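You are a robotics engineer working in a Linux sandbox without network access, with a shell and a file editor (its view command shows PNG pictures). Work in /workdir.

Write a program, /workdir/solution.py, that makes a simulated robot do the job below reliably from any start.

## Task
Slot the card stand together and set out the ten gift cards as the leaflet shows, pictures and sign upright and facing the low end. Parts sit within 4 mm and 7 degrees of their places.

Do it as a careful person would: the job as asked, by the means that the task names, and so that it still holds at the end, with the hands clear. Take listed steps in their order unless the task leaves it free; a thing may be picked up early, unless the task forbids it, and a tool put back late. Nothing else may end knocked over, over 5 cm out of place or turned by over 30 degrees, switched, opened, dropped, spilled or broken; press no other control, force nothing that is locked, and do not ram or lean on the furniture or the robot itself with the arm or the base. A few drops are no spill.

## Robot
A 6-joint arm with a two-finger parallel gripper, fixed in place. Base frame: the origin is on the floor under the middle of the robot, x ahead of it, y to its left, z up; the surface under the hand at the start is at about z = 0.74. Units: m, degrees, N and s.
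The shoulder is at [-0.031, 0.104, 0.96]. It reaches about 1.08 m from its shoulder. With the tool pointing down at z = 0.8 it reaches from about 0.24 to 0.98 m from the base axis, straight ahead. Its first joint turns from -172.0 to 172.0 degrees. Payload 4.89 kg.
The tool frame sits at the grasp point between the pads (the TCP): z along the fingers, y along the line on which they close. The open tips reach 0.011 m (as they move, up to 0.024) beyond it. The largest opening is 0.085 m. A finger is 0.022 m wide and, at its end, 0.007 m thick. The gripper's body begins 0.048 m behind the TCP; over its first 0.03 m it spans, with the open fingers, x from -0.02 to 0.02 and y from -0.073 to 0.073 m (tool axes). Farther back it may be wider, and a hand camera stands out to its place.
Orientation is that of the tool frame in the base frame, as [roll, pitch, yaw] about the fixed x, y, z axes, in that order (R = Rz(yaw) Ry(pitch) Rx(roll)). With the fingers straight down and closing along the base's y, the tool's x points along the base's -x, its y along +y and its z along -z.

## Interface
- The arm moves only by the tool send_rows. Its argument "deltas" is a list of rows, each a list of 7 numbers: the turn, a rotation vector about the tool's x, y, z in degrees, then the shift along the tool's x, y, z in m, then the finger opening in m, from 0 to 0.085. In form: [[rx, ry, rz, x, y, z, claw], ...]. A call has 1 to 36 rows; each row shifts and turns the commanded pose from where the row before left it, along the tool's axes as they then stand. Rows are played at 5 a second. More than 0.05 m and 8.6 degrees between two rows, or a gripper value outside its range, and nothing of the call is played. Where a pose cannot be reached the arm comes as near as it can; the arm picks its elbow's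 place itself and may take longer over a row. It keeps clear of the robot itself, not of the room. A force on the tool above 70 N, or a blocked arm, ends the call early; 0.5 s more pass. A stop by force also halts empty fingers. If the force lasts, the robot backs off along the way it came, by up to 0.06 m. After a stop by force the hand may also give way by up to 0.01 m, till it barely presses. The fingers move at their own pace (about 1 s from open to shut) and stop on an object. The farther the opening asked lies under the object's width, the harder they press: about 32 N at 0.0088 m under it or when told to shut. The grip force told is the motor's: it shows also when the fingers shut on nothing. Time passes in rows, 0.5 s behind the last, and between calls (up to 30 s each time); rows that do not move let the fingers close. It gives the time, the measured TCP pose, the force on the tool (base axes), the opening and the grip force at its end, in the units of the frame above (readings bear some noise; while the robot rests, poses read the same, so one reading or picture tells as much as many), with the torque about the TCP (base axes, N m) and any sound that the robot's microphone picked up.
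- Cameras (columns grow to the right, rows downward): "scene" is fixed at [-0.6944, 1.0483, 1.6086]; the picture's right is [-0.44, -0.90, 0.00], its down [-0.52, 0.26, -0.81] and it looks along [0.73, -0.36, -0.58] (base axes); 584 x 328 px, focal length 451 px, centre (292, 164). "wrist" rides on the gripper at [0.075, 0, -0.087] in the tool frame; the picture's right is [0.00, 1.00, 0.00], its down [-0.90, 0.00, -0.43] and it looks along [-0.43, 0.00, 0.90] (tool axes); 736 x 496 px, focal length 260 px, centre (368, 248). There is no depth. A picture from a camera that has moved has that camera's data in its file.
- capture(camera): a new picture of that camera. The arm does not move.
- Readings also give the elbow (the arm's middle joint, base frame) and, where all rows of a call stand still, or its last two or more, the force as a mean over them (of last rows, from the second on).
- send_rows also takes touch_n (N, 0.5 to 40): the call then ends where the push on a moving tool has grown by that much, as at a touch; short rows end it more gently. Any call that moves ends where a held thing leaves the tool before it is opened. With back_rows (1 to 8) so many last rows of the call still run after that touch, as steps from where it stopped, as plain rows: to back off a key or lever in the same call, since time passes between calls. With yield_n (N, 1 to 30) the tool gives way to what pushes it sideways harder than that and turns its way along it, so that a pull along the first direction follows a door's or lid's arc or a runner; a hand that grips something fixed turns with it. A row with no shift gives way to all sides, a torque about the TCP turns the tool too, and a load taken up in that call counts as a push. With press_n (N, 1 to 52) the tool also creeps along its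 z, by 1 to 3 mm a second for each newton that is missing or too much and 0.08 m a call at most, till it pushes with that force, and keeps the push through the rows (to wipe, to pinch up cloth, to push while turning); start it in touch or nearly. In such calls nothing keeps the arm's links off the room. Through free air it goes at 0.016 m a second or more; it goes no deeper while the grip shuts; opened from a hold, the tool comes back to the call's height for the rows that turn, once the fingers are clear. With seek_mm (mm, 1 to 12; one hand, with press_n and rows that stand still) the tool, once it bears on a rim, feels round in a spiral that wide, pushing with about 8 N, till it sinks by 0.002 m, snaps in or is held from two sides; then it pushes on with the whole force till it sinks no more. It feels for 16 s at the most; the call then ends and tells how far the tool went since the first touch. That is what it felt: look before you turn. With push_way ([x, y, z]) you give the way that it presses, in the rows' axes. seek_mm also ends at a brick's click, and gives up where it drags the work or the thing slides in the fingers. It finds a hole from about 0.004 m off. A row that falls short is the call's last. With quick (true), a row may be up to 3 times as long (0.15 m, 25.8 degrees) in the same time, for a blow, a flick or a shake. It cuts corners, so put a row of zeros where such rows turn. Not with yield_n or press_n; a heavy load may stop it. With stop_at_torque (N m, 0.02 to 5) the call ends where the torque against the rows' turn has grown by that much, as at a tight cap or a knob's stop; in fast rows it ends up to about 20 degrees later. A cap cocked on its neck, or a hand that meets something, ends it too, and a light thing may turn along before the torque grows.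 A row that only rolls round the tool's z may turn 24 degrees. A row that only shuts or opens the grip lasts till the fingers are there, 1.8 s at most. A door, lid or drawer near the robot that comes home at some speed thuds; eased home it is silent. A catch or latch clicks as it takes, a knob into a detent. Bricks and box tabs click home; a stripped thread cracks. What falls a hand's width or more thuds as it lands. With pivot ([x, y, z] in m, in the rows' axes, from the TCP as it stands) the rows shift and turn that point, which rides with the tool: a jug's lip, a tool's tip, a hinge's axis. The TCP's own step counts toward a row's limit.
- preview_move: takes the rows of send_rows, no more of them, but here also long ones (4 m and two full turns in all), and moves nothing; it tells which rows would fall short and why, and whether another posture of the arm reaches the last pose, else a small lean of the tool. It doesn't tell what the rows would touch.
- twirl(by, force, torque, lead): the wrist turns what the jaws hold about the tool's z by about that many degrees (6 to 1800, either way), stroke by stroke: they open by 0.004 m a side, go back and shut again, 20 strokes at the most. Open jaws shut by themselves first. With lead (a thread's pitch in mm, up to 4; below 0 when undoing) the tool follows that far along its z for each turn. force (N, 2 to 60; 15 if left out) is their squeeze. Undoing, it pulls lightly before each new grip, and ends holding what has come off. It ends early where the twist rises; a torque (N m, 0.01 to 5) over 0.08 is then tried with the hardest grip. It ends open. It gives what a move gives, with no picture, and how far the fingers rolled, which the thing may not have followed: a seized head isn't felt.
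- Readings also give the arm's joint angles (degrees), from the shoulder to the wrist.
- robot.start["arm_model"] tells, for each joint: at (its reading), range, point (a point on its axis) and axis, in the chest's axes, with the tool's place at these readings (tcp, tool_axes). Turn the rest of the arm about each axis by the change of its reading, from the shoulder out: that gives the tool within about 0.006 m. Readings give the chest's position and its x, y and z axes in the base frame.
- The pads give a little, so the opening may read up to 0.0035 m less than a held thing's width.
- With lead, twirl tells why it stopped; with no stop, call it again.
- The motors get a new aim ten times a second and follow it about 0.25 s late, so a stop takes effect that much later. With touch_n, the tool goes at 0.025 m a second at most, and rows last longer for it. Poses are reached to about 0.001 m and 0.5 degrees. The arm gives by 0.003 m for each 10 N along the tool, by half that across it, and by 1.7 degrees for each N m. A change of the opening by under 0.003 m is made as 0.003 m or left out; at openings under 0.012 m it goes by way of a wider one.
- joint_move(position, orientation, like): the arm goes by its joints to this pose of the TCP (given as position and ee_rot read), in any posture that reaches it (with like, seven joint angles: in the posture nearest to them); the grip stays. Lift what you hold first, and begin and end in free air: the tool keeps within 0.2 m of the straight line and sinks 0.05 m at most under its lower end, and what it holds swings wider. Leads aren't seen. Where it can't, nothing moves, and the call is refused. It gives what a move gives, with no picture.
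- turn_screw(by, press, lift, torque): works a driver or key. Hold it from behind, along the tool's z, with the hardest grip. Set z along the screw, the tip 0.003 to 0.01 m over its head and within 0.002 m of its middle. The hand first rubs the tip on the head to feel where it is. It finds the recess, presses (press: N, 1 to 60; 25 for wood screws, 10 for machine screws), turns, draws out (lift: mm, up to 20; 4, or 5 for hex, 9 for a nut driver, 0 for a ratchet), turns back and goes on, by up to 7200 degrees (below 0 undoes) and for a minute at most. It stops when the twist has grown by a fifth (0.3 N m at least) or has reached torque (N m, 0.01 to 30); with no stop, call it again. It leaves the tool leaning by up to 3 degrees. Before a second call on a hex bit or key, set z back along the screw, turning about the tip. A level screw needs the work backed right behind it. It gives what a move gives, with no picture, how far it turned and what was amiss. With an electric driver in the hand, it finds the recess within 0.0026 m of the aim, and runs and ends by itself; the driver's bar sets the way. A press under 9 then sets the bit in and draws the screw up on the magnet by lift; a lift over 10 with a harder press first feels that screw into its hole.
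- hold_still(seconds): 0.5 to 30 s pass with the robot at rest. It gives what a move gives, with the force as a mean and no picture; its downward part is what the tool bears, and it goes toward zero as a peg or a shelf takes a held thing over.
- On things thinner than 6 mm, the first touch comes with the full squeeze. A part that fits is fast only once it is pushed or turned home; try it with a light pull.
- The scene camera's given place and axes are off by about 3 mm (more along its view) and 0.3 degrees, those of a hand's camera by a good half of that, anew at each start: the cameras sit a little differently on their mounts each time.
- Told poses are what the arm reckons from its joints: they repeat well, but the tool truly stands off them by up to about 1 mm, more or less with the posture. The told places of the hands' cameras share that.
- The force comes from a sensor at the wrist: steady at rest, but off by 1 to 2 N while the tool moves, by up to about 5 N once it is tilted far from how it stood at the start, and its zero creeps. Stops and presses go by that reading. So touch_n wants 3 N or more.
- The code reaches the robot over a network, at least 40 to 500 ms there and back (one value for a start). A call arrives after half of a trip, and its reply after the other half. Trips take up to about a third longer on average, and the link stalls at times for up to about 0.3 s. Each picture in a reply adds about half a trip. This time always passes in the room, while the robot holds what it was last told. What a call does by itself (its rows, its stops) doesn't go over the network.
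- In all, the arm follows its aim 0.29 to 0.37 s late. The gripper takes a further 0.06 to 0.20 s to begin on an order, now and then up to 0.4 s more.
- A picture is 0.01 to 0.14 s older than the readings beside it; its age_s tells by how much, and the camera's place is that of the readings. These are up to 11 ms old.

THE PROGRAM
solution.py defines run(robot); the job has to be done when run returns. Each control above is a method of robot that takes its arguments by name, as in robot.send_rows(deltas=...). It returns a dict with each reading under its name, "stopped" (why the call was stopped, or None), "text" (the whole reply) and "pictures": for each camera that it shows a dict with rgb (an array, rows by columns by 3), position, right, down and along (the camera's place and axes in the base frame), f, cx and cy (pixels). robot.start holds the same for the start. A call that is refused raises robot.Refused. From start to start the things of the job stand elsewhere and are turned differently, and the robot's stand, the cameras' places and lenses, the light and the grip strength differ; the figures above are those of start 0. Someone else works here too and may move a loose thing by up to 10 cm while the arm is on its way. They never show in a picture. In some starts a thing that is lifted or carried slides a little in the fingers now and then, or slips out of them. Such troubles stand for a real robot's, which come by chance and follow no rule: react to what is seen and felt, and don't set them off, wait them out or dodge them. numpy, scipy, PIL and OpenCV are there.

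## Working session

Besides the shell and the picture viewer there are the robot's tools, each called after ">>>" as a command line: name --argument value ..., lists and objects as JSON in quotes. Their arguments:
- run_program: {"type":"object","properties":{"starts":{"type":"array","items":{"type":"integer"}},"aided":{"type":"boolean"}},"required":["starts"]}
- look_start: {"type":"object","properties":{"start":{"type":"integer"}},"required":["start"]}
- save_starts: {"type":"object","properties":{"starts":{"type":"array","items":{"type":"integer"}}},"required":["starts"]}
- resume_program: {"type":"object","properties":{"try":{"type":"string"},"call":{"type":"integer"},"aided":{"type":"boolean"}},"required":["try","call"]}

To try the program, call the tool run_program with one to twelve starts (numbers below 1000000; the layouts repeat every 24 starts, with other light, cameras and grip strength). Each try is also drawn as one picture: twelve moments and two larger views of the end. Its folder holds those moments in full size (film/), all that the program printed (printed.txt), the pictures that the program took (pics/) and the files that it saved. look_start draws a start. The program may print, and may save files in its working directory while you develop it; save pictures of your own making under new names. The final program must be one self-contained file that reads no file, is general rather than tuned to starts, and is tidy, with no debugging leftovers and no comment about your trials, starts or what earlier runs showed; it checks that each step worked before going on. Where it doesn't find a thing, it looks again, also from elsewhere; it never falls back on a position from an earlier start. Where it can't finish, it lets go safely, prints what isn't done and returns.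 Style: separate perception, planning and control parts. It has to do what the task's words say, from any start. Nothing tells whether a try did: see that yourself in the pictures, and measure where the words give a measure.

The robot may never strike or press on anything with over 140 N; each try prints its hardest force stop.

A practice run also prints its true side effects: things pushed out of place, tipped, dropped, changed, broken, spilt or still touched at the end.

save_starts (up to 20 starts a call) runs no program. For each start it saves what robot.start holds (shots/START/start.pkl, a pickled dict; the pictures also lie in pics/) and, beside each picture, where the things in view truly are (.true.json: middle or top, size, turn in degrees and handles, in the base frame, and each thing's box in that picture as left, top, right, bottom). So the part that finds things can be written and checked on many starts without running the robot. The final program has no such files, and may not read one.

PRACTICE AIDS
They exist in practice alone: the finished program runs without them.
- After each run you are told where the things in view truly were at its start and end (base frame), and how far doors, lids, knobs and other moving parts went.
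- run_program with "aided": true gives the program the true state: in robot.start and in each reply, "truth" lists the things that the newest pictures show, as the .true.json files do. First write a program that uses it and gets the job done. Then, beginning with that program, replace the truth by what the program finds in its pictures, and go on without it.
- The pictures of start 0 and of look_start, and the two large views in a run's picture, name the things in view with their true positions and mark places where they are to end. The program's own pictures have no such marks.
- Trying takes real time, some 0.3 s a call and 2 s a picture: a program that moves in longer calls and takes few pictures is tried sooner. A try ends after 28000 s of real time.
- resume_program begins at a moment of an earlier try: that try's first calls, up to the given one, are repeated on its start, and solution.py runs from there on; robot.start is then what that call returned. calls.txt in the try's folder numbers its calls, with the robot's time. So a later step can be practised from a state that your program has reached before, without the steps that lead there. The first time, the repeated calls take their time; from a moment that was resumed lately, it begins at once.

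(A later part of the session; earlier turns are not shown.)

```bash
cd /workdir; wc -l src/*.py dev/hooks.py; cat src/m1_geometry.py src/m2_kit.py
```

```text
   188 src/m1_geometry.py
   232 src/m2_kit.py
   644 src/m3_perception.py
   673 src/m4_planning.py
   107 src/m5_control.py
   639 src/m6_job.py
    77 dev/hooks.py
  2560 total
"""Builds the gift card stand of the leaflet and fills it.

Lengths are in mm and angles in degrees; a pose is a 4 x 4 matrix.  The kit's frame has its origin
on the middle of the base board's top, x to the right and y toward the stand's high end.
"""
import collections
import functools
import itertools
import re

import cv2
import numpy as np
from scipy.ndimage import gaussian_filter1d, map_coordinates
from scipy.optimize import linear_sum_assignment, linprog
from scipy.spatial.transform import Rotation

# ======================================================================================
# Geometry
# ======================================================================================

X, Y, Z = np.eye(3)

# Boxes at a pose, with the colours that they show; room that is merely kept clear has none.
Solid = collections.namedtuple("Solid", "pose boxes colours")


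def pose_of(rotation=np.eye(3), position=(0, 0, 0)):
    pose = np.eye(4)
    pose[:3, :3], pose[:3, 3] = rotation, position
    return pose


def shift(x=0.0, y=0.0, z=0.0):
    return pose_of(position=(x, y, z))


def turn(axis, angle):
    return twist(np.r_[0, 0, 0, axis * angle])


def twist(step):
    """The pose of six numbers: a shift and a rotation vector."""
    return pose_of(cv2.Rodrigues(np.radians(np.asarray(step[3:], float)))[0], step[:3])


def twist_of(pose):
    return np.r_[pose[:3, 3], Rotation.from_matrix(pose[:3, :3]).as_rotvec(degrees=True)]


def inverse(pose):
    return pose_of(pose[:3, :3].T, -pose[:3, :3].T @ pose[:3, 3])


def apply(pose, points):
    return np.asarray(points, float) @ pose[:3, :3].T + pose[:3, 3]


def difference(reference, pose):
    """Where a pose stands in the frame of another, as a shift and a rotation vector."""
    return twist_of(inverse(reference) @ pose)


def raised(pose, height):
    return shift(z=height) @ pose


def heading(pose):
    """The turn about the vertical that is left of a pose when its lean is taken out."""
    return np.degrees(np.arctan2(pose[1, 0] - pose[0, 1], pose[0, 0] + pose[1, 1]))


def upright(pose):
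    return shift(*pose[:3, 3]) @ turn(Z, heading(pose))


def slant(axis):
    """The angle between a unit vector and the vertical."""
    return np.degrees(np.arccos(np.clip(axis[2], -1, 1)))


def wrap(angle):
    return (angle + 180.0) % 360.0 - 180.0


def box(x, y, z):
    """An axis-parallel box from its three ranges, as its lowest and highest corner."""
    return np.sort(np.array([x, y, z], float), axis=1).T


def corners_of(boxes):
    return np.array([list(itertools.product(*block.T)) for block in boxes])


def hidden(eye, points, solids):
    """Which points are behind one of the solids, seen from eye."""
    covered = np.zeros(len(points), bool)
    for pose, boxes, colours in solids:
        if colours:
            local = inverse(pose)
            origin = apply(local, eye)
            ray = (apply(local, points) - origin)[:, None, :] + 1e-9
            near, far = (boxes[:, 0] + 0.1 - origin) / ray, (boxes[:, 1] - 0.1 - origin) / ray
            enter, leave = np.minimum(near, far).max(2), np.maximum(near, far).min(2)
            covered |= ((enter < leave) & (enter < 1) & (leave > 0)).any(1)
    return covered


class Blocks:
    """The boxes of some solids, by their middles, axes and half sizes."""

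    def __init__(self, solids):
        self.middles = np.concatenate([apply(pose, boxes.mean(1)) for pose, boxes, _ in solids])
        self.axes = np.array([pose[:3, :3] for pose, boxes, _ in solids for _ in boxes])
        self.halves = np.concatenate([(boxes[:, 1] - boxes[:, 0]) / 2 for _, boxes, _ in solids])

    def local(self, points, which):
        axes = self.axes[which]
        return np.tensordot(points, axes, (-1, 1)) - np.einsum("bi,bij->bj", self.middles[which], axes)

    def distances(self, points, which=slice(None)):
        """From each point to each of the boxes."""
        return np.linalg.norm(np.maximum(np.abs(self.local(points, which)) - self.halves[which], 0), axis=-1)

    def drops(self, points, most=60.0):
        """How far each point can sink, up to most, before it meets a box; below zero if it is inside one."""
        which = self.distances(points.mean(0)) < np.linalg.norm(np.ptp(points, axis=0)) / 2 + most
        local, down, halves = self.local(points, which), 1e-9 - self.axes[which, 2], self.halves[which]
        near, far = (-halves - local) / down, (halves - local) / down
        enter, leave = np.minimum(near, far).max(-1), np.maximum(near, far).min(-1)
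        return np.where((enter < leave) & (leave > 0), enter, most).min(-1, initial=most)

    def gaps(self, body, poses, reach=8.0):
        """From other blocks at each pose to each of the boxes, up to reach; below zero where they overlap."""
        poses = np.reshape(poses, (-1, 4, 4))
        middles = body.middles @ np.swapaxes(poses[:, :3, :3], 1, 2) + poses[:, None, :3, 3]
        radii, centre = np.linalg.norm(body.halves, axis=1) + reach, middles.mean((0, 1))
        near = np.flatnonzero(self.distances(centre) < (np.linalg.norm(middles - centre, axis=2) + radii).max())
        pose, own, other = np.nonzero(self.distances(middles, near) < radii[:, None])
        other = near[other]
        into = np.swapaxes(self.axes[other], 1, 2)
        turned, offsets = into @ poses[pose, :3, :3] @ body.axes[own], into @ (middles[pose, own] - self.middles[other])[..., None]
        edges = np.swapaxes(turned, 1, 2)
        crossed = np.cross(np.eye(3)[:, None], edges[:, None]).reshape(-1, 9, 3)
        axes = np.concatenate([np.broadcast_to(np.eye(3), edges.shape), edges, crossed], axis=1)
        apart = (np.abs(axes @ offsets) - np.abs(axes) @ self.halves[other, :, None]
                 - np.abs(axes @ turned) @ body.halves[own, :, None])[..., 0]
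        gaps = np.full((len(poses), len(self.middles)), reach)
        np.minimum.at(gaps, (pose, other), ((apart - 1e-6) / (np.linalg.norm(axes, axis=2) + 1e-9)).max(1))
        return gaps


def shifted(pose, shifts):
    """The pose moved by each of the shifts."""
    poses = np.tile(pose, (len(shifts), 1, 1))
    poses[:, :3, 3] += shifts
    return poses


def skin(solids, spacing):
    """Points all over the faces of the solids."""
    points = []
    for pose, boxes, _ in solids:
        for low, high in boxes:
            ticks = [np.linspace(a, b, int(np.ceil((b - a) / spacing)) + 1) for a, b in zip(low, high)]
            grid = np.stack(np.meshgrid(*ticks), -1).reshape(-1, 3)
            points.append(apply(pose, grid[((grid == low) | (grid == high)).any(1)]))
    return np.concatenate(points)


def tiles_of(boxes, size):
    """Tiles that cover the outside of a set of boxes: their middles, and their normals times their areas."""
    def within(points, blocks):
        return ((points[:, None] > blocks[:, 0]) & (points[:, None] < blocks[:, 1])).all(2).any(1)

    middles, normals = [], []
    for i, block in enumerate(boxes):
        counts = np.ceil((block[1] - block[0]) / size).astype(int)
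        pitch = (block[1] - block[0]) / counts
        for axis, end in itertools.product(range(3), range(2)):
            ticks = [low + (np.arange(n) + 0.5) * step for low, n, step in zip(block[0], counts, pitch)]
            ticks[axis] = [block[end, axis]]
            points, normal = np.array(list(itertools.product(*ticks))), np.eye(3)[axis] * (2 * end - 1)
            points = points[~within(points + 0.01 * normal, boxes) & ~within(points - 0.01 * normal, boxes[:i])]
            middles.append(points)
            normals.append(np.tile(normal * pitch.prod() / pitch[axis], (len(points), 1)))
    return np.concatenate(middles), np.concatenate(normals)


# ======================================================================================
# The kit: its parts, its tray and its leaflet
# ======================================================================================

class Shape:
    """A rigid body: boxes that fill it, and the edges by which it is recognised.

    An edge is (start, end, inward, contrast).  Inward points into the face that the edge bounds;
    contrast is 1 where that face is the brighter side, -1 where it is darker, 0 if either.
    Inside the box named printed its faces may show other colours than its own.
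    """

    def __init__(self, boxes, edges, printed=np.zeros((2, 3)), tile=8.0):
        self.boxes, self.edges = np.array(boxes, float), list(edges)
        self.start, self.end, self.inward, self.contrast = (
            np.array([edge[i] for edge in edges], float) for i in range(4))
        self.tiles, self.normals = tiles_of(self.boxes, tile)
        self.plain = ~((self.tiles > printed[0]) & (self.tiles < printed[1])).all(1)
        self.middle = np.average(self.tiles, axis=0, weights=np.linalg.norm(self.normals, axis=1))
        body = [Solid(np.eye(4), self.boxes, ())]
        self.blocks, self.skin = Blocks(body), skin(body, 6.0)
        self.thickness = np.ptp(self.skin[:, 1])

    def turned(self, axis, angle):
        """A turn about its middle."""
        return shift(*self.middle) @ turn(axis, angle) @ shift(*-self.middle)

    def flips(self):
        return [np.eye(4), *(self.turned(axis, 180) for axis in (X, Y, Z))]


def outline(corners, normal, contrast):
    """The edges of a face whose corners run anticlockwise about its normal."""
    corners = np.array(corners, float)
    return [(a, b, np.cross(normal, b - a) / np.linalg.norm(b - a), contrast)
            for a, b in zip(corners, np.roll(corners, -1, axis=0))]


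def rectangle(x, y, z, length, width, contrast):
    corners = [(x + i * length / 2, y + j * width / 2, z) for i, j in ((-1, -1), (1, -1), (1, 1), (-1, 1))]
    return outline(corners, Z, contrast)


def plate_edges(profile, thickness):
    """The edges of a plate that stands in the x-z plane."""
    front = np.array([(x, -thickness / 2, z) for x, z in profile])
    back = front + Y * thickness
    across = [(a, b, Z, 0) for a, b in zip(front, back)]
    return outline(front, -Y, 0) + outline(back[::-1], Y, 0) + across


def plain_plate(width, thickness, height, **options):
    profile = [(-width / 2, 0), (width / 2, 0), (width / 2, height), (-width / 2, height)]
    return Shape([box((-width / 2, width / 2), (-thickness / 2, thickness / 2), (0, height))],
                 plate_edges(profile, thickness), **options)


PLATE = 6.0                         # thickness of the sides and the sign
SIDE_X, SIDE_Y, SIGN_Y = 100.0, 11.0, -74.0     # the board's slots
SLACK = 0.6                         # between a wooden part and each wall of its slot
TAB_LENGTH, TAB_DEPTH = 90.0, 8.5
STEPS = ((-47.0, 18.0), (0.0, 60.0), (47.0, 102.0))     # middle and height of each step
NOTCH_WIDTH, NOTCH_DEPTH = 25.0, 6.0                    # in each step
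RAIL_LENGTH, RAIL_WIDTH, RAIL_HEIGHT, RAIL_NOTCH = 286.0, 24.0, 20.0, 4.0
SLOT_PITCH, SLOT_LENGTH, SLOT_MOUTH, SLOT_DEPTH = 69.0, 66.0, 5.5, 13.0
SOCKET_X, SOCKET_WIDTH, SOCKET_DEPTH = 127.0, 8.8, 13.0
CARD_WIDTH, CARD_THICKNESS, CARD_HEIGHT = 64.0, 2.0, 89.0
SIGN_LENGTH, SIGN_HEIGHT, SIGN_DEPTH = 160.0, 34.0, 9.0
STEM, WINGSPAN = 7.8, 43.0      # of a butterfly
MAT_Z, TABLE_Z = -12.0, -27.0
MAT_X, MAT_Y = (-393.0, 393.0), (-212.0, 94.0)
SURFACE_HEIGHT = 740.0              # the table's top in the base frame, roughly


def board_shape():
    edges = rectangle(0, 0, 0, 250, 172, 1) + rectangle(0, SIGN_Y, 0, 161.3, 7.2, -1)
    for x in (-SIDE_X, SIDE_X):
        edges += rectangle(x, SIDE_Y, 0, 7.1, 91.3, -1)
    return Shape([box((-125, 125), (-86, 86), (MAT_Z, 0))], edges, tile=20.0)


def side_shape():
    """Origin in the middle of the shoulder over the tab, x toward the high end."""
    ends, half = (-70.0, -23.3, 23.3, 70.0), PLATE / 2
    boxes = [box((-TAB_LENGTH / 2, TAB_LENGTH / 2), (-half, half), (-TAB_DEPTH, 1))]
    top = []
    for (middle, height), low, high in zip(STEPS, ends, ends[1:]):
        left, right, floor = middle - NOTCH_WIDTH / 2, middle + NOTCH_WIDTH / 2, height - NOTCH_DEPTH
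        top += [(low, height), (left, height), (left, floor), (right, floor), (right, height), (high, height)]
        boxes += [box((low, ends[-1]), (-half, half), (0, floor)), box((low, left), (-half, half), (0, height)),
                  box((right, ends[-1]), (-half, half), (0, height))]
    tab = TAB_LENGTH / 2
    bottom = [(ends[0], 0), (-tab, 0), (-tab, -TAB_DEPTH), (tab, -TAB_DEPTH), (tab, 0), (ends[-1], 0)]
    return Shape(boxes, plate_edges(bottom + top[::-1], PLATE))


def slot_places(count):
    return (np.arange(count) - (count - 1) / 2) * SLOT_PITCH


def rail_shape(slots, sockets):
    """Origin in the middle of the top face, x along the rail."""
    edges = rectangle(0, 0, 0, RAIL_LENGTH, RAIL_WIDTH, 1)
    for x in slot_places(slots):
        edges += rectangle(x, 0, 0, SLOT_LENGTH, SLOT_MOUTH, -1)
    for x in (-SOCKET_X, SOCKET_X) if sockets else ():
        edges += rectangle(x, 0, 0, SOCKET_WIDTH, SOCKET_WIDTH, -1)
    half_length, half_width = RAIL_LENGTH / 2, RAIL_WIDTH / 2
    return Shape([box((-half_length, half_length), (-half_width, half_width), (-RAIL_HEIGHT, 0))], edges, tile=12.0)


def topper_shape():
    """Origin under the stem, the wings along x."""
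    wing = [(4, 56.5), (7, 53.7), (10.5, 52.8), (14.5, 54.5), (17.2, 59), (17.4, 64), (15.7, 69), (20.3, 77.5),
            (21.7, 82.5), (20, 87), (16.5, 88.5), (10, 85.8), (5, 80.5), (1.5, 75)]
    stem = plain_plate(STEM, STEM, 64.5)
    wings = plate_edges(wing + [(-x, z) for x, z in wing[::-1]], PLATE)
    half = PLATE / 2
    boxes = [stem.boxes[0], box((-15.5, 15.5), (-half, half), (56.5, 75))]
    boxes += [box((8 * side, 19.5 * side), (-half, half), (76, 84)) for side in (-1, 1)]
    return Shape(boxes, stem.edges + [edge for edge in wings[:-2 * len(wing)] if edge[0][0] * edge[1][0] > 0], tile=5.0)


BOARD, SIDE, TOPPER = board_shape(), side_shape(), topper_shape()
CARD = plain_plate(CARD_WIDTH, CARD_THICKNESS, CARD_HEIGHT, printed=box((-26, 26), (-2, 2), (8, 82)))
BLANK_SIGN = plain_plate(SIGN_LENGTH, PLATE, SIGN_HEIGHT)
# The sign is measured by its white label, which outshines the top edge next to it.
SIGN = Shape(BLANK_SIGN.boxes, [
    *outline([(x, -PLATE / 2, z) for x, z in ((-75, 11.5), (75, 11.5), (75, 31.5), (-75, 31.5))], -Y, 1),
    *(edge for edge in BLANK_SIGN.edges if not all(end[1] < 0 < end[2] for end in edge[:2]))])
RAIL_HOLES = {"socket rail": (3, True), "four slot rail": (4, False), "three slot rail": (3, False)}
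RAILS = {name: rail_shape(*holes) for name, holes in RAIL_HOLES.items()}
BLANK_RAIL = Shape(RAILS["socket rail"].boxes, [
    (a - Z * RAIL_HEIGHT, b - Z * RAIL_HEIGHT, *rest)
    for a, b, *rest in plain_plate(RAIL_LENGTH, RAIL_WIDTH, RAIL_HEIGHT).edges], tile=12.0)

# The tray's holders, as the poses of the parts that stand in them.
SIDE_HOLDERS = (shift(-88, -164.5, 0), shift(88, -164.5, 0) @ turn(Z, 180))
HOLDER_DEPTH = 9.0
CARD_HOLDERS = tuple(shift(x, -183 + 62 * row, -HOLDER_DEPTH) for x in (-235, -335) for row in range(5))
TOPPER_HOLDERS = (shift(368.6, 11, -HOLDER_DEPTH), shift(368.6, 72, -HOLDER_DEPTH))
SIGN_HOLDER = shift(370, -121.7, -HOLDER_DEPTH) @ turn(Z, -90)
# Where a part can be laid down, as x, y, z and the turn about z.
ON_SIDE_HOLDERS = tuple((x, -167, 0, yaw) for yaw in (0, 90) for x in (-88, 88))
ON_CARD_HOLDERS = tuple((x, -165, 0, 90) for x in (-215, -285))
ON_MAT = tuple((x, -60, MAT_Z, yaw) for yaw in (90, -90) for x in (255, 200, 311))

# Colours by their hue: the logarithms of red over green and of blue over green.
HUES = {"blue": (-0.31, 0.24), "green": (-0.21, -0.30), "red": (0.75, -0.12), "orange": (0.44, -0.61),
        "teal": (-0.64, -0.04), "purple": (0.22, 0.38), "pink": (0.29, 0.08), "yellow": (0.12, -0.70),
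        "white": (0.02, -0.02), "black": (0.05, -0.04), "mat": (-0.18, -0.02), "wood": (0.12, -0.25),
        "brown": (0.34, -0.42)}
ANY, WOOD, PRINT = tuple(HUES), ("wood",), ("white", "pink", "wood")
BACKGROUND = ("white", "wood", "brown", "mat")
BOARD_COLOUR = np.array([0.98, 0.85, 0.665])

FIXTURES = (
    ([box(MAT_X, MAT_Y, (TABLE_Z, MAT_Z))], ("mat",)),
    ([box((MAT_X[0] - 6, MAT_X[1] + 6), (MAT_Y[0] - 6, MAT_Y[1] + 6), (TABLE_Z, MAT_Z - 0.01))], ("wood", "brown")),
    ([box((-135, 135), (-20, 20), (MAT_Z, -2)), box((-20, 20), (-96, 96), (MAT_Z, -2))], ("red", "pink")),
    ([box((358, 382), (-210, -32), (MAT_Z, 0))]
     + [box((x - 54, x + 54), (-177, -152), (MAT_Z, 0)) for x in (-88, 88)]
     + [box((-378, -193), (y - 10, y + 10), (MAT_Z, 0)) for y in range(-183, 66, 62)]
     + [box((356, 381), (y - 12.5, y + 12.5), (MAT_Z, 4)) for y in (11, 72)], WOOD),
    ([box((-520, 440), (-243, 115), (-60, TABLE_Z))], ("white",)),
    ([box((-900, 600), (-250, 500), (-60, TABLE_Z - 0.01))], BACKGROUND),
    # The room of the leaflet, which leans behind the tray.
    ([box((-320, 320), (y, y + 30), (TABLE_Z, TABLE_Z + 1.1 * (y - 100))) for y in range(130, 400, 30)], ()))
GROUND = np.array([FIXTURES[0][0][0], FIXTURES[5][0][0]])
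WALL_X = 590.0


def is_over_table(places):
    x, y = places[..., 0], places[..., 1]
    return (x > -560) & (x < 460) & (y > -260) & (y < 230)


def fixtures(kit):
    return [Solid(kit, np.array(boxes), colours) for boxes, colours in FIXTURES]


# The leaflet's steps 3 to 8: the rails from the top step down, and their cards from left to right.
LEAFLET = (("socket rail", ("red", "black", "white")),
           ("four slot rail", ("blue", "purple", "orange", "teal")),
           ("three slot rail", ("pink", "green", "yellow")))
CARD_COLOURS = [colour for _, colours in LEAFLET for colour in colours]


# ======================================================================================
# The gripper
# ======================================================================================

FINGERS_DOWN = turn(X, 180)
CAMERA = Solid(np.eye(4), box((38, 100), (-22, 22), (-125, -75))[None], ())


def tip_reach(opening):
    """How far the finger tips stand beyond the TCP."""
    return np.sqrt(57.5 ** 2 - (opening / 2 - 5.5) ** 2) - 33.3


def link(start, end, half_width, radius):
    """A bar of the finger linkage between two joints (y, z)."""
    run = np.subtract(end, start)
    pose = shift(0, *start) @ turn(X, np.degrees(np.arctan2(run[1], run[0])))
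    return pose, box((-half_width, half_width), (-radius, np.linalg.norm(run) + radius), (-radius, radius))[None]


def gripper_solids(tool, opening):
    face, tip = opening / 2, tip_reach(opening)
    swing = np.arcsin((face - 5.5) / 57.5)
    elbow = (30.6 + 31.7 * np.cos(0.58 - swing), -83.5 + 31.7 * np.sin(0.58 - swing))
    finger = [(np.eye(4), np.array([box((-11, 11), (face, face + 7.5), (tip - 38, tip)),
                                    box((-8, 8), (face, face + 14), (tip - 48, tip - 6))])),
              link((face + 7.5, tip - 44), (13, -77), 19.5, 6.5),
              link((face + 25.5, tip - 51), elbow, 14, 5.5), link(elbow, (30, -83), 8, 8)]
    body = np.array([box((-20, 20), (-24, 24), (-70, -48)), box((-38, 38), (-42, 42), (-240, -66))])
    fingers = [Solid(tool @ turn(Z, angle) @ pose, boxes, ANY) for angle in (0, 180) for pose, boxes in finger]
    return [*fingers, Solid(tool, body, ANY)]


@functools.lru_cache(maxsize=None)
def hand_blocks(opening):
    """The gripper and its camera, in the tool's frame."""
    return Blocks([*gripper_solids(np.eye(4), opening), CAMERA])


@functools.lru_cache(maxsize=None)
def hand_points(opening):
    return skin([*gripper_solids(np.eye(4), opening), CAMERA], 7.0)
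```

```bash
cd /workdir; cat src/m4_planning.py
```

```text
# ======================================================================================
# Planning: reach and paths
# ======================================================================================

HOVER = 35.0        # how far the fingers come in along their length
MARGINS = (1.5, 0.3)    # that the hand keeps from all else, if it can and at the least
STEEPEST = 76.0     # the hand's largest angle from the vertical
RISE = np.outer([6, 12, 20, 30, 42, 56, 72, 90, 110, 130, 150], Z)


class Setback(Exception):
    """A step did not go as planned."""


class Dropped(Setback):
    """The part in the hand has slipped out."""


class Kinematics:
    """The arm's joints, from the model that the robot tells at the start."""

    LINK_RADIUS = 58.0

    def __init__(self, start):
        model, chest = start["arm_model"], np.array(start["chest position"]) * 1000
        used = [i for i, axis in enumerate(model["axis"]) if np.any(axis)]
        self.at, self.range = np.array(model["at"])[used], np.array(model["range"])[used]
        self.axes = [np.array(model["axis"][i]) / np.linalg.norm(model["axis"][i]) for i in used]
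        self.points = np.array(model["point"])[used] * 1000 + chest
        axes = Rotation.from_euler("xyz", start["ee_rot"], degrees=True).as_matrix()
        self.tool = pose_of(axes, np.array(model["tcp"]) * 1000 + chest)

    def azimuth(self, tool):
        """About what the first joint reads at this pose of the tool."""
        x, y, _ = apply(tool, (0, 0, -240)) - self.points[0]
        return np.degrees(np.arctan2(y, x)) - 10

    def rough_roll(self, tool):
        return wrap(self.azimuth(tool) + 180 - heading(tool @ FINGERS_DOWN))

    def roll(self, tool):
        """What the last joint reads at this pose of the tool; exactly so where it is near its end."""
        rough = self.rough_roll(tool)
        posture = self.posture(tool) if abs(rough) > 140 else None
        return rough if posture is None else posture[0][5]

    def posture(self, target):
        """The joints' angles and places with the tool at the target and the elbow up, or None."""
        angles = np.array([self.azimuth(target), 30, 80, 110, 90, self.rough_roll(target)])
        for _ in range(25):
            pose, axes, points = np.eye(4), [], []
            for axis, point, angle in zip(self.axes, self.points, angles - self.at):
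                axes.append(pose[:3, :3] @ axis)
                points.append(apply(pose, point))
                pose = pose @ shift(*point) @ turn(axis, angle) @ shift(*-point)
            pose = pose @ self.tool
            lever = 300.0
            spin = Rotation.from_matrix(target[:3, :3] @ pose[:3, :3].T).as_rotvec()
            error = np.r_[target[:3, 3] - pose[:3, 3], spin * lever]
            if np.linalg.norm(error) < 0.5:
                return np.r_[angles[:5], wrap(angles[5])], np.array(points)
            jacobian = np.hstack([np.cross(axes, pose[:3, 3] - np.array(points)), np.array(axes) * lever]).T
            step = np.degrees(np.linalg.solve(jacobian.T @ jacobian + 100 * np.eye(6), jacobian.T @ error))
            angles = angles + step * min(1.0, 20 / np.abs(step).max())
        return None

    def line(self, start, end, step, angle):
        """Poses along a straight line; the hand leans over directly, and rolls the way round that its joint allows."""
        axis = np.cross(start[:3, 2], end[:3, 2])
        lean = np.degrees(np.arctan2(np.linalg.norm(axis), start[:3, 2] @ end[:3, 2]))
        axis /= np.linalg.norm(axis) + 1e-12
        allowed = self.roll(end) - self.roll(start) - wrap(self.azimuth(end) - self.azimuth(start))
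        roll = allowed + wrap(heading(inverse(start) @ turn(axis, -lean) @ end) - allowed)
        travel = end[:3, 3] - start[:3, 3]
        count = max(1, int(np.ceil(max(np.linalg.norm(travel) / step, np.hypot(lean, roll) / angle) - 1e-6)))
        return [pose_of((turn(axis, lean * s) @ start @ turn(Z, roll * s))[:3, :3], start[:3, 3] + travel * s)
                for s in np.arange(1, count + 1) / count]


class Room:
    """The known things around the robot, and what they leave free for the arm and the hand."""

    CELL, EXTENT, HEADROOM = 4.0, 900.0, 12.0

    def __init__(self, kinematics, kit, solids, suspected):
        self.kinematics, self.kit, self.into_kit = kinematics, kit, inverse(kit)
        self.solids, self.suspected = solids, suspected     # paths also avoid where lost parts may be
        self.blocks = Blocks(solids)

    def fits(self, tools, opening, margin):
        """Whether the hand is clear of all else, for each of its poses."""
        return self.blocks.gaps(hand_blocks(opening), tools).min(1) > margin

    def reaches(self, tool, bend=19.0):
        """Whether the arm gets there with a bent elbow, no joint near its end and its links clear."""
        posture = self.kinematics.posture(tool)
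        if posture is None:
            return False
        (angles, joints), limits, radius = posture, self.kinematics.range, self.kinematics.LINK_RADIUS
        links = np.concatenate([np.linspace(a, b, 4) for a, b in zip(joints[2:], joints[3:])])
        return (angles[2] > bend and 22 < angles[4] < 158
                and np.all(angles > limits[:, 0] + 8) and np.all(angles < limits[:, 1] - 8)
                and apply(self.into_kit, links)[:, 0].max() < WALL_X - radius
                and self.blocks.distances(links).min() > radius + 8)

    def works_at(self, tool):
        """Whether the arm gets there, and from there well up."""
        return self.reaches(tool) and self.reaches(raised(tool, 100), bend=11)

    def leads_to(self, tool, opening, margin):
        """Whether the hand is clear on its way from above, and in along its fingers."""
        inward = [tool @ shift(z=-HOVER * share) for share in (0, 0.2, 0.5, 1)]
        return self.fits([*inward, *shifted(inward[-1], RISE[1::2])], opening, margin).all()

    def admits(self, shape, poses, start):
        """For each pose, whether the shape gets no deeper into anything than a touch, or than it is at the start."""
        gaps = self.blocks.gaps(shape.blocks, [start, *poses])
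        return (gaps[1:] > np.minimum(gaps[0], 0) - 1.0).all(1)

    def takes(self, shape, pose, margin):
        """Whether the shape can be lowered to just over the pose, with a margin all round."""
        return self.blocks.gaps(shape.blocks, shifted(raised(pose, margin), RISE)).min() > margin

    def way_out(self, shape, pose, grasp):
        """A shift that takes a held part to where it can rise freely, or None."""
        tool = pose @ grasp.tool

        def free(shifts):
            return self.admits(shape, shifted(pose, shifts), pose) & self.fits(shifted(tool, shifts), grasp.width, -0.3)

        along = [axis for axis in (*pose[:3, [2, 0]].T, *-pose[:3, [2, 0]].T) if axis[2] > -0.05]
        level = [(self.kit @ turn(Z, angle))[:3, 0] + 0.1 * Z for angle in range(0, 360, 45)]
        for direction in (pose[:3, 2] if slant(pose[:3, 2]) < 9 else Z, Z, -tool[:3, 2], *along, *level):
            shifts = np.outer(np.arange(6, 110, 6), direction)
            for way in shifts[np.logical_and.accumulate(free(shifts))][2::3]:
                if free(way + RISE).all():
                    return way
        return None

    def cells(self, points):
        return np.clip((points[:, :2] + self.EXTENT) / self.CELL, 0, 2 * self.EXTENT / self.CELL - 1).astype(np.int32)

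    def skyline(self):
        """The height of the tallest thing near each place."""
        heights = np.full((int(2 * self.EXTENT / self.CELL),) * 2, TABLE_Z, np.float32)
        blocks = [block for pose, boxes, _ in [*self.solids, *self.suspected]
                  for block in apply(self.into_kit @ pose, corners_of(boxes))]
        for corners in sorted(blocks, key=lambda c: c[:, 2].max()):
            cv2.fillConvexPoly(heights, cv2.convexHull(self.cells(corners)), float(corners[:, 2].max()))
        return cv2.dilate(heights, np.ones((5, 5)))

    def lift(self, tool, points):
        """How far the tool must rise for the points that ride on it to be clear."""
        points = apply(self.into_kit @ tool, points)
        column, row = self.cells(points).T
        return max(0.0, (self.skyline[row, column] + self.HEADROOM - points[:, 2]).max())

    def route(self, stops, points):
        """A way from over the first stop to over the last that stays low, but clears everything."""
        line = [stops[0], *(pose for a, b in zip(stops, stops[1:]) for pose in self.kinematics.line(a, b, 10.0, 2.5))]
        levels, index = np.array([pose[2, 3] for pose in line]), np.arange(len(line))
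        lifts = np.array([self.lift(pose, points) for pose in line])
        apart = np.abs(index[:, None] - index)
        needed = np.where(lifts > 0, levels + lifts, -np.inf) - 8.0 * np.maximum(apart - 2, 0)
        return [raised(pose, max(0.0, lift)) for pose, lift in zip(line, needed.max(1) - levels)]

    def viewpoints(self, place):
        """Poses of the hand from which its camera sees a place in the kit's frame from all sides."""
        for facing in (-90, 180, 90, 0, -135, -45, 135, 45):
            tools = (hand_pose(self.kit, *place, facing, tilt) @ shift(30, 0, -distance)
                     for distance in (150, 185, 220, 260) for tilt in (-20, -8))
            yield from itertools.islice((tool for tool in tools if self.lift(tool, hand_points(85.0)) == 0
                                         and self.reaches(tool, bend=14)), 1)


Grasp = collections.namedtuple("Grasp", "tool width")       # the tool's pose in a part's frame


def grasp_at(x, z, width, facing=0.0, lean=0.0, frame=np.eye(4)):
    """The grasp with the finger tips at (x, z) of a frame on the part, closing along its y.

    facing 0 puts the camera toward +x, 180 toward -x; lean tips the hand toward +x.
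    """
    return Grasp(frame @ shift(x, 0, z) @ turn(Y, lean) @ turn(Z, facing) @ FINGERS_DOWN @ shift(z=-tip_reach(width)), width)


def hand_pose(frame, x, y, z, facing=-90.0, tilt=0.0):
    """The hand over a place; a tilt above zero turns the fingers toward the camera's side."""
    return frame @ shift(x, y, z) @ turn(Z, facing) @ FINGERS_DOWN @ turn(Y, tilt)


# ======================================================================================
# Planning: how each kind of part is handled
# ======================================================================================

def spiral(pitch_x, pitch_y, count, stretch=1.0):
    """Offsets around a place, the nearest first; they spread that much farther along x."""
    cells = sorted(itertools.product(range(-8, 9), repeat=2), key=lambda c: np.hypot(c[0] / stretch, c[1]))
    return [(i * pitch_x, j * pitch_y) for i, j in cells[:count]]


class Part:
    """A piece of the kit.  Its origin lies where it is set in."""

    colours = WOOD              # by which it is known, the main one first
    printed = False             # whether its front and its top are told by a print
    certain = 0.76              # the merit of a sighting that ends a search
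    turns = (0,)                # turns about z after which it looks the same
    play = (0.7, 0.5, 0.3, 1.0, 0.3, 0.4)       # how freely it stands in a slot
    wobbles, reaches = [np.eye(4)], (3, 2, 2)
    aside = 80.0                # how far beside the grasp it is looked at, so that its face shows
    gaps = (12.0, 9.0, 5.0, 3.0)    # room left beside it for each finger, the most first
    release = 4.0               # how far each finger backs off to let go
    sag = 20.0                  # how much lower it may hang after a slide in the fingers
    rim = holder_rim = TAB_DEPTH    # height over its seat, and over a holder, at which it begins to go in
    tilt = 0.0                  # it goes in with its top leaning toward the low end by this much
    setback = 0.0               # and first comes down this far behind its seat
    press, squaring = 4.0, 4.0  # newtons with which it is pushed home, and flat onto the rim
    home = 1.5                  # it can't be blocked at less than this over its seat
    offsets = spiral(0.8, 0.7, 33, 2.5)         # where to try when it does not go in
    holders = ()                # where on the tray it can be stood
    stands = ()                 # the turns about y at which it stands on an edge
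    rests = ()                  # where it can be laid down, as x, y, z and the turn about z

    def __init__(self, name, shape, pose, bearers=(), place=None):
        self.name, self.shape, self.pose, self.bearers, self.place = name, shape, pose, bearers, place
        self.outline, self.face = shape, None       # by which it is found, and its print as first seen
        self.done, self.oriented, self.tries, self.failures = False, True, 0, []
        self.last_seen, self.suspected = None, []   # once lost: where to look, and poses that it may have

    def solid(self):
        return Solid(self.pose, self.shape.boxes, self.colours)

    def obstacle(self):
        return self.solid()

    def distance(self, shape, pose):
        """How far a shape at a pose is from it, seen from above."""
        own, other = apply(self.pose, self.shape.skin[::3]), apply(pose, shape.skin[::3])
        return np.linalg.norm(own[:, None, :2] - other[:, :2], axis=2).min()

    def seat(self):
        bearer = self.bearers[0].pose
        return shift(*apply(bearer, self.place[:3, 3])) @ turn(Z, heading(bearer @ self.place))

    def entering(self, seat, x=0.0, y=0.0, z=0.0):
        """Its pose on the way in, at an offset from the seat."""
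        return seat @ shift(x, y, z) @ turn(X, self.tilt)

    def misplacement(self, seat):
        return min((difference(seat, self.pose @ turn(Z, angle)) for angle in self.turns),
                   key=lambda error: np.linalg.norm(error[3:]))

    def sits_in(self, seat):
        return self.pose is not None and np.all(np.abs(self.misplacement(seat)) < self.tolerance)

    def pinches(self):
        """Grasps by which it can be taken off a bare top."""
        return []

    def resting(self, attitude):
        """Its pose on a rest at the origin, from its attitude in an upright hand; None if that doesn't do."""
        points = apply(attitude, self.shape.skin)
        return shift(*-apply(attitude, self.shape.middle)[:2], -points[:, 2].min()) @ attitude


class Side(Part):
    colours, aside, sag, press, squaring = ("brown", "wood", "orange"), 60.0, 22.0, 8.0, 14.0
    tolerance = (2.5, 2.5, 1.8, 4.0, 1.2, 2.0)
    holders, stands, rests = SIDE_HOLDERS, (0, 90), ON_SIDE_HOLDERS

    def grasps(self):
        return [grasp_at(10, 36, PLATE, facing) for facing in (180, 0)]

    def pinches(self):
        height = STEPS[1][1] - NOTCH_DEPTH + TAB_DEPTH
        return flat_pinches(shift(z=height / 2 - TAB_DEPTH), height, [0.0])


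class Rail(Part):
    """It goes in tilted: its front edge finds the steps' notches, and the hand clears the rail above."""

    colours, turns, play, reaches = ("wood", "brown"), (0, 180), (2.0, 2.0, 1.5, 0.5, 0.6, 1.0), (5, 3, 2, 2)
< truncated lines 285-403 >
# and the shifts that swing it into line with the fingers (loosely: before they close) and, last, take it free.
Pick = collections.namedtuple("Pick", "start tool opening grasp way loosely", defaults=((), False))


def is_new(part, tool):
    """Whether this pose of the hand is unlike those with which it has failed to get the part."""
    return all(np.linalg.norm(difference(failed, tool)) > 16 for failed in part.failures)


def plan_pick(room, part, start, grasp, margin):
    """The pick by this grasp, if it is in reach and clear of all else."""
    tool = start @ grasp.tool
    if slant(-tool[:3, 2]) < STEEPEST and is_new(part, tool) and room.fits(tool, grasp.width, 0.2):
        for opening in (min(grasp.width + 2 * gap, 85.0) for gap in part.gaps):
            if room.leads_to(tool, opening, margin):
                way = room.way_out(part.shape, start, grasp) if room.works_at(tool) else None
                return None if way is None else Pick(start, tool, opening, grasp, [way])
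    return None


def can_release(room, part, tool, grasp, margin):
    return (slant(-tool[:3, 2]) < STEEPEST and room.fits(shifted(tool, [0 * Z, *RISE[:5]]), grasp.width, margin).all()
            and room.leads_to(tool, grasp.width + 2 * part.release, margin) and room.works_at(tool))


def plan_transfer(room, part, start, seat, margin):
    """The first pick after which the part can be set into the seat."""
    for grasp in part.grasps():
        if can_release(room, part, part.entering(seat, y=part.setback / 2) @ grasp.tool, grasp, margin):
            for angle in part.turns:
                pick = plan_pick(room, part, start @ turn(Z, angle), grasp, margin)
                if pick:
                    return pick
    return None


def plan_move(room, part, start, stopovers):
    """The pick that takes the part to its seat, or to a stopover where the grasp can be changed; and that stopover."""
    for margin in MARGINS:
        pick = plan_transfer(room, part, start, part.seat(), margin)
        if pick:
            return pick, None
        for stopover in stopovers:
            pick = plan_transfer(room, part, start, stopover, margin)
            if pick and plan_transfer(room, part, stopover, part.seat(), margin + 1):
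                return pick, stopover
    return None


# ======================================================================================
# Planning: getting hold of a part that has fallen
# ======================================================================================

# Where on the tray a plate can be stood on its edge between loose fingers.
STANDING_PLACES = ((250, -60, MAT_Z), (230, 20, MAT_Z), (0, 0, 0), (0, -124, MAT_Z), (-88, -124, MAT_Z),
                   (190, -130, MAT_Z), (-164, -120, MAT_Z))
LOOSE = 12.0        # the opening in which it stands then

# How the fingers can get round a plate's edge: their angle to the plate, their depth, and their gap to it.
BITES = ((0, 26, 7), (0, 15, 4), (0, 10, 2.5), (15, 18, 4), (15, 11, 2.5), (30, 14, 3), (30, 9, 2),
         (38, 11, 2.5), (38, 7.5, 1.5), (46, 10, 2.5), (46, 6.5, 1.5), (54, 6, 1.5), (0, 6, 2.5), (15, 6, 2))

# A plate on its edge: its pose, and the grasps through which the loose fingers swing.
Stand = collections.namedtuple("Stand", "pose swing")


def lean_of(grasp):
    """From which direction in a plate's plane the hand comes: 0 from its top, 90 from its +x."""
    return np.degrees(np.arctan2(-grasp.tool[0, 2], -grasp.tool[2, 2]))


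def facing_of(grasp):
    return 0 if grasp.tool[1, 1] < 0 else 180


def deep_grasp(shape, lean, facing):
    """A plate's grasp from a direction, as near its middle as the fingers are long."""
    x, _, z = apply(turn(Y, -lean), shape.skin - shape.middle).T
    tips = shape.middle + turn(Y, lean)[:3, 2] * max(0.0, z[np.abs(x) < 30].max() - 42)
    return grasp_at(tips[0], tips[2], shape.thickness, facing, lean)


def plan_stand(room, part, angle, grasp, lean, near):
    """Where, near a pose, to stand the held plate, turned by angle about its y, and swing the hand on to the lean."""
    shape, first = part.shape, lean_of(grasp)
    swing = [deep_grasp(shape, step, facing_of(grasp)) for step in np.linspace(first, first + wrap(lean - first), 7)]
    turned = turn(Y, angle) @ shift(*-shape.middle)
    turned = raised(turned, -apply(turned, shape.skin)[:, 2].min())
    places = sorted(STANDING_PLACES, key=lambda place: np.linalg.norm(apply(room.kit, place) - near[:3, 3]))
    for place, yaw in itertools.product(places, (0, 180, 90, -90)):
        pose = room.kit @ shift(*place) @ turn(Z, yaw) @ turned
        tools = [pose @ step.tool for step in (grasp, *swing[::3])]
        if (room.takes(shape, pose, 7.0) and room.fits([raised(tool, up) for tool in tools for up in (0, 30)], LOOSE, 5).all()
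                and all(room.works_at(tool) and abs(room.kinematics.roll(tool)) < 150 for tool in tools)):
            return Stand(pose, swing)
    return None


def plan_righting(room, part, grasp, holders):
    """The stands by which a held plate is turned upright, a quarter turn at a time, and the holder that then takes it."""
    last = deep_grasp(part.shape, 0.0, facing_of(grasp))
    holder = next((holder for holder in holders if can_release(room, part, part.entering(holder) @ last.tool, last, 2.0)), None)

    def stands_from(held, left):
        for angle in sorted(part.stands, key=abs):
            if abs(wrap(lean_of(held) + angle)) < 61 and abs(angle) <= left:
                onward = [0.0] if angle == 0 else [-angle + way * step for step in (45, 35, 55) for way in (1, -1)
                                                   if abs(wrap(angle - way * 90)) < abs(angle)]
                for lean in onward:
                    stand = plan_stand(room, part, angle, held, lean, holder)
                    rest = [] if angle == 0 else stand and stands_from(stand.swing[-1], abs(angle) - 90)
                    if stand and rest is not None:
                        return [stand, *rest]
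        return None

    stands = stands_from(grasp, 180) if holder is not None else None
    return stands and (stands, holder)


@functools.lru_cache(maxsize=None)
def edge_picks(shape):
    """Picks of a plate by its faces at any edge, in its own frame, the surest first.

    Where there is little room beside the plate, the hand comes at an angle to it: one finger gets
    behind the edge, and the plate then swings into line.
    """
    low, high = shape.skin.min(0), shape.skin.max(0)
    grid = np.array(list(itertools.product(np.arange(low[0] + 0.5, high[0]), [0.0], np.arange(low[2] + 0.5, high[2]))))
    grid, picks = grid[shape.blocks.distances(grid).min(1) == 0], []
    for lean in range(-180, 180, 45):
        x, _, z = apply(turn(Y, -lean), grid).T
        for across in np.arange(-12, 13) * 7.0 + x[z.argmax()] * (lean % 90 > 0):
            band = np.abs(x - across) < 11
            edge = z[band].max(initial=-np.inf) + 0.5
            for angle, depth, gap in BITES:
                area = (band & (z > edge - depth)).sum()
                if area > max(6 * depth, 70) and (angle <= 30 or shape is CARD):
                    span = depth * np.tan(np.radians(angle))
                    opening = round(span + shape.thickness / np.cos(np.radians(angle)) + 2 * gap, 1)
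                    rim = turn(Y, lean) @ shift(across, 0, edge)
                    merit = np.sqrt(area) - angle / 8 - abs(lean) / 60 - abs(across - x.mean()) / 25
                    for face, facing in itertools.product((1, -1) if angle else (1,), (0, 180)):
                        tipped = rim @ turn(X, -face * angle) @ shift(y=face * span / 2)
                        grasp = grasp_at(0, -depth - span / 4, shape.thickness, facing, 0, rim)
                        picks.append((merit, Pick(np.eye(4), grasp_at(0, -depth, opening, facing, 0, tipped).tool, opening, grasp)))
    return [pick for _, pick in sorted(picks, key=lambda entry: -entry[0])]


def plan_swing(room, part, pick):
    """The pick with the way by which the plate swings into line, about its far edge or nearer, and comes free."""
    shape, aligned = part.shape, pick.start @ pick.grasp.tool
    angle, pinch = difference(aligned, pick.tool)[3], apply(aligned, (0, 0, tip_reach(shape.thickness) - 4))
    extent = ((apply(pick.start, shape.skin) - pinch) @ aligned[:3, 2]).max()
    for share in (1.0, 0.5, 0.0) if abs(angle) > 1 else (0.0,):
        pivot = pinch + aligned[:3, 2] * extent * share
        swings = [shift(*pivot) @ turn(aligned[:3, 0], angle * step / 3) @ shift(*-pivot) for step in (1, 2, 3)]
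        arc = [apply(swing, pinch) - pinch for swing in swings]
        if (room.admits(shape, [swing @ pick.start for swing in swings], pick.start).all()
                and room.fits(shifted(pick.tool, arc), pick.opening, 0.2).all()
                and room.fits(shifted(pick.tool, [0 * Z, *arc]), shape.thickness, 0.2).all()):
            way = room.way_out(shape, shift(*arc[-1]) @ pick.tool @ inverse(pick.grasp.tool), pick.grasp)
            flat_card = shape is CARD and abs(pick.start[2, 1]) > 0.6
            return None if way is None else pick._replace(way=[*arc[:3 * (share > 0)], arc[-1] + way], loosely=not flat_card)
    return None


def picks_by_an_edge(room, part, pose, margin):
    """Those picks by an edge that are open to the hand with the plate at this pose."""
    picks = edge_picks(part.shape)
    tools, openings = pose @ np.array([pick.tool for pick in picks]), np.array([pick.opening for pick in picks])
    open_to_hand = -tools[:, 2, 2] > np.cos(np.radians(STEEPEST))
    for opening in np.unique(openings[open_to_hand]):
        some = open_to_hand & (openings == opening)
        open_to_hand[some] = room.fits(tools[some], opening, margin)
    body, tried = Room(room.kinematics, room.kit, [Solid(pose, part.shape.boxes, ())], []), collections.Counter()
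    for index in np.flatnonzero(open_to_hand):
        pick, attitude = picks[index]._replace(start=pose, tool=tools[index]), tools[index, :3, :3].round(2).tobytes()
        if (tried[attitude] < 3 and is_new(part, pick.tool) and room.leads_to(pick.tool, pick.opening, margin)
                and body.leads_to(pick.tool, pick.opening, 0.3)):
            tried[attitude] += 1
            pick = room.works_at(pick.tool) and plan_swing(room, part, pick)
            if pick:
                yield pick


def plan_retrieval(room, part, pose, holders, margin):
    """How to take a fallen plate by an edge and stand it in a holder: the pick, the stands and the holder."""
    tried = set()
    for pick in picks_by_an_edge(room, part, pose, margin) if part.stands else ():
        side = round(lean_of(pick.grasp)), facing_of(pick.grasp)
        righting = side not in tried and plan_righting(room, part, pick.grasp, holders)
        tried.add(side)
        if righting:
            return pick, *righting
    return None


def plan_rest(room, part, grasp, holders, away_from=None):
    """A pose in which a pinched part can be laid down and then taken properly, or None."""
    for x, y, z, yaw in part.rests:
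        for half_turn in (0, 180):
            pose = part.resting(turn(Z, half_turn) @ FINGERS_DOWN @ inverse(grasp.tool))
            if pose is not None:
                pose = room.kit @ shift(x, y, z) @ turn(Z, yaw) @ pose
                if (room.takes(part.shape, pose, 4.0) and can_release(room, part, pose @ grasp.tool, grasp, 0.3)
                        and (away_from is None or away_from.distance(part.shape, pose) > 50)
                        and (not part.stands or plan_retrieval(room, part, pose, holders, 0.3))):
                    return pose
    return None


def plan_laying(room, part, holders, margin, away_from=None):
    """How to pinch a fallen part and lay it where it can be taken properly: the pick, and its pose there."""
    picks = (plan_pick(room, part, part.pose, grasp, margin) for grasp in part.pinches())
    for pick in itertools.islice(filter(None, picks), 6):
        pose = plan_rest(room, part, pick.grasp, holders, away_from)
        if pose is not None:
            return pick, pose
    return None


FINGERTIPS = 12.0       # the opening with which a plate is dragged
CLEARING = np.array([250.0, -200.0, MAT_Z])     # open mat at its front edge, once the rails are in the stand


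def come_to_rest(room, shape, pose):
    """The pose that a lying plate takes on what is under it; None if it would have to climb, tip or fall."""
    points, middle = apply(pose, shape.skin), apply(pose, shape.middle)
    drops, levers = room.blocks.drops(points), np.c_[np.ones(len(points)), (points - middle)[:, :2]]
    best = linprog([1, 0, 0], A_ub=-levers, b_ub=drops, bounds=[(-9, 9), (-0.3, 0.3), (-0.3, 0.3)]).x
    if best is None or drops.min() < -2.5 or np.any(np.abs(best) > (3.5, 0.09, 0.09)):
        return None
    rise, slope_x, slope_y = best
    return shift(*middle) @ twist([0, 0, rise, *np.degrees([slope_y, -slope_x]), 0]) @ shift(*-middle) @ pose


def slides(room, part):
    """The straight runs along which a lying plate can slide, each as its poses; they end well short of a fall."""
    for angle in np.arange(0, 360, 22.5):
        step, run = shift(*(room.kit @ turn(Z, angle))[:3, 0] * 5.0), [part.pose]
        while len(run) < 70 and (pose := come_to_rest(room, part.shape, step @ run[-1])) is not None:
            if not room.admits(part.shape, [raised(pose, 1.5)], part.pose)[0]:
                break
            run.append(pose)
        yield run[:-2]


def presses(part):
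    """Poses of the hand, in a lying plate's frame, with the finger tips on its upper face."""
    shape, up = part.shape, np.sign(part.pose[2, 1])
    face = shift(*shape.middle) @ shift(y=up * shape.thickness / 2) @ turn(X, -90 * up)
    return [face @ shift(x, y) @ turn(Z, yaw) @ grasp_at(0, 11 * np.sin(np.radians(abs(lean))), FINGERTIPS, 0, lean).tool
            for x, y in ((0, 0), (14, 0), (-14, 0), (0, 14), (0, -14)) for lean in (0, 20, -20) for yaw in range(0, 360, 45)]


def plan_drags(room, part, margin):
    """The ways to drag a lying plate, each as its pose at the end and the hand's poses, the shortest first."""
    if abs(part.pose[2, 1]) < 0.75:
        return []
    holds = [hold for hold in presses(part) if is_new(part, part.pose @ hold)
             and room.leads_to(part.pose @ hold, FINGERTIPS, margin) and room.works_at(part.pose @ hold)]
    drags = []
    for run in slides(room, part) if holds else ():
        if len(run) > 2:
            lengths = [np.logical_and.accumulate(room.fits(run @ hold, FINGERTIPS, margin)).sum() for hold in holds]
            tools = run @ holds[np.argmax(lengths)]
            drags += [(run[end], tools[:end + 1]) for end in range(max(lengths) - 1, 1, -4)
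                      if room.leads_to(tools[end], FINGERTIPS, margin) and room.reaches(tools[end])]
    return sorted(drags, key=lambda drag: len(drag[1]))
```

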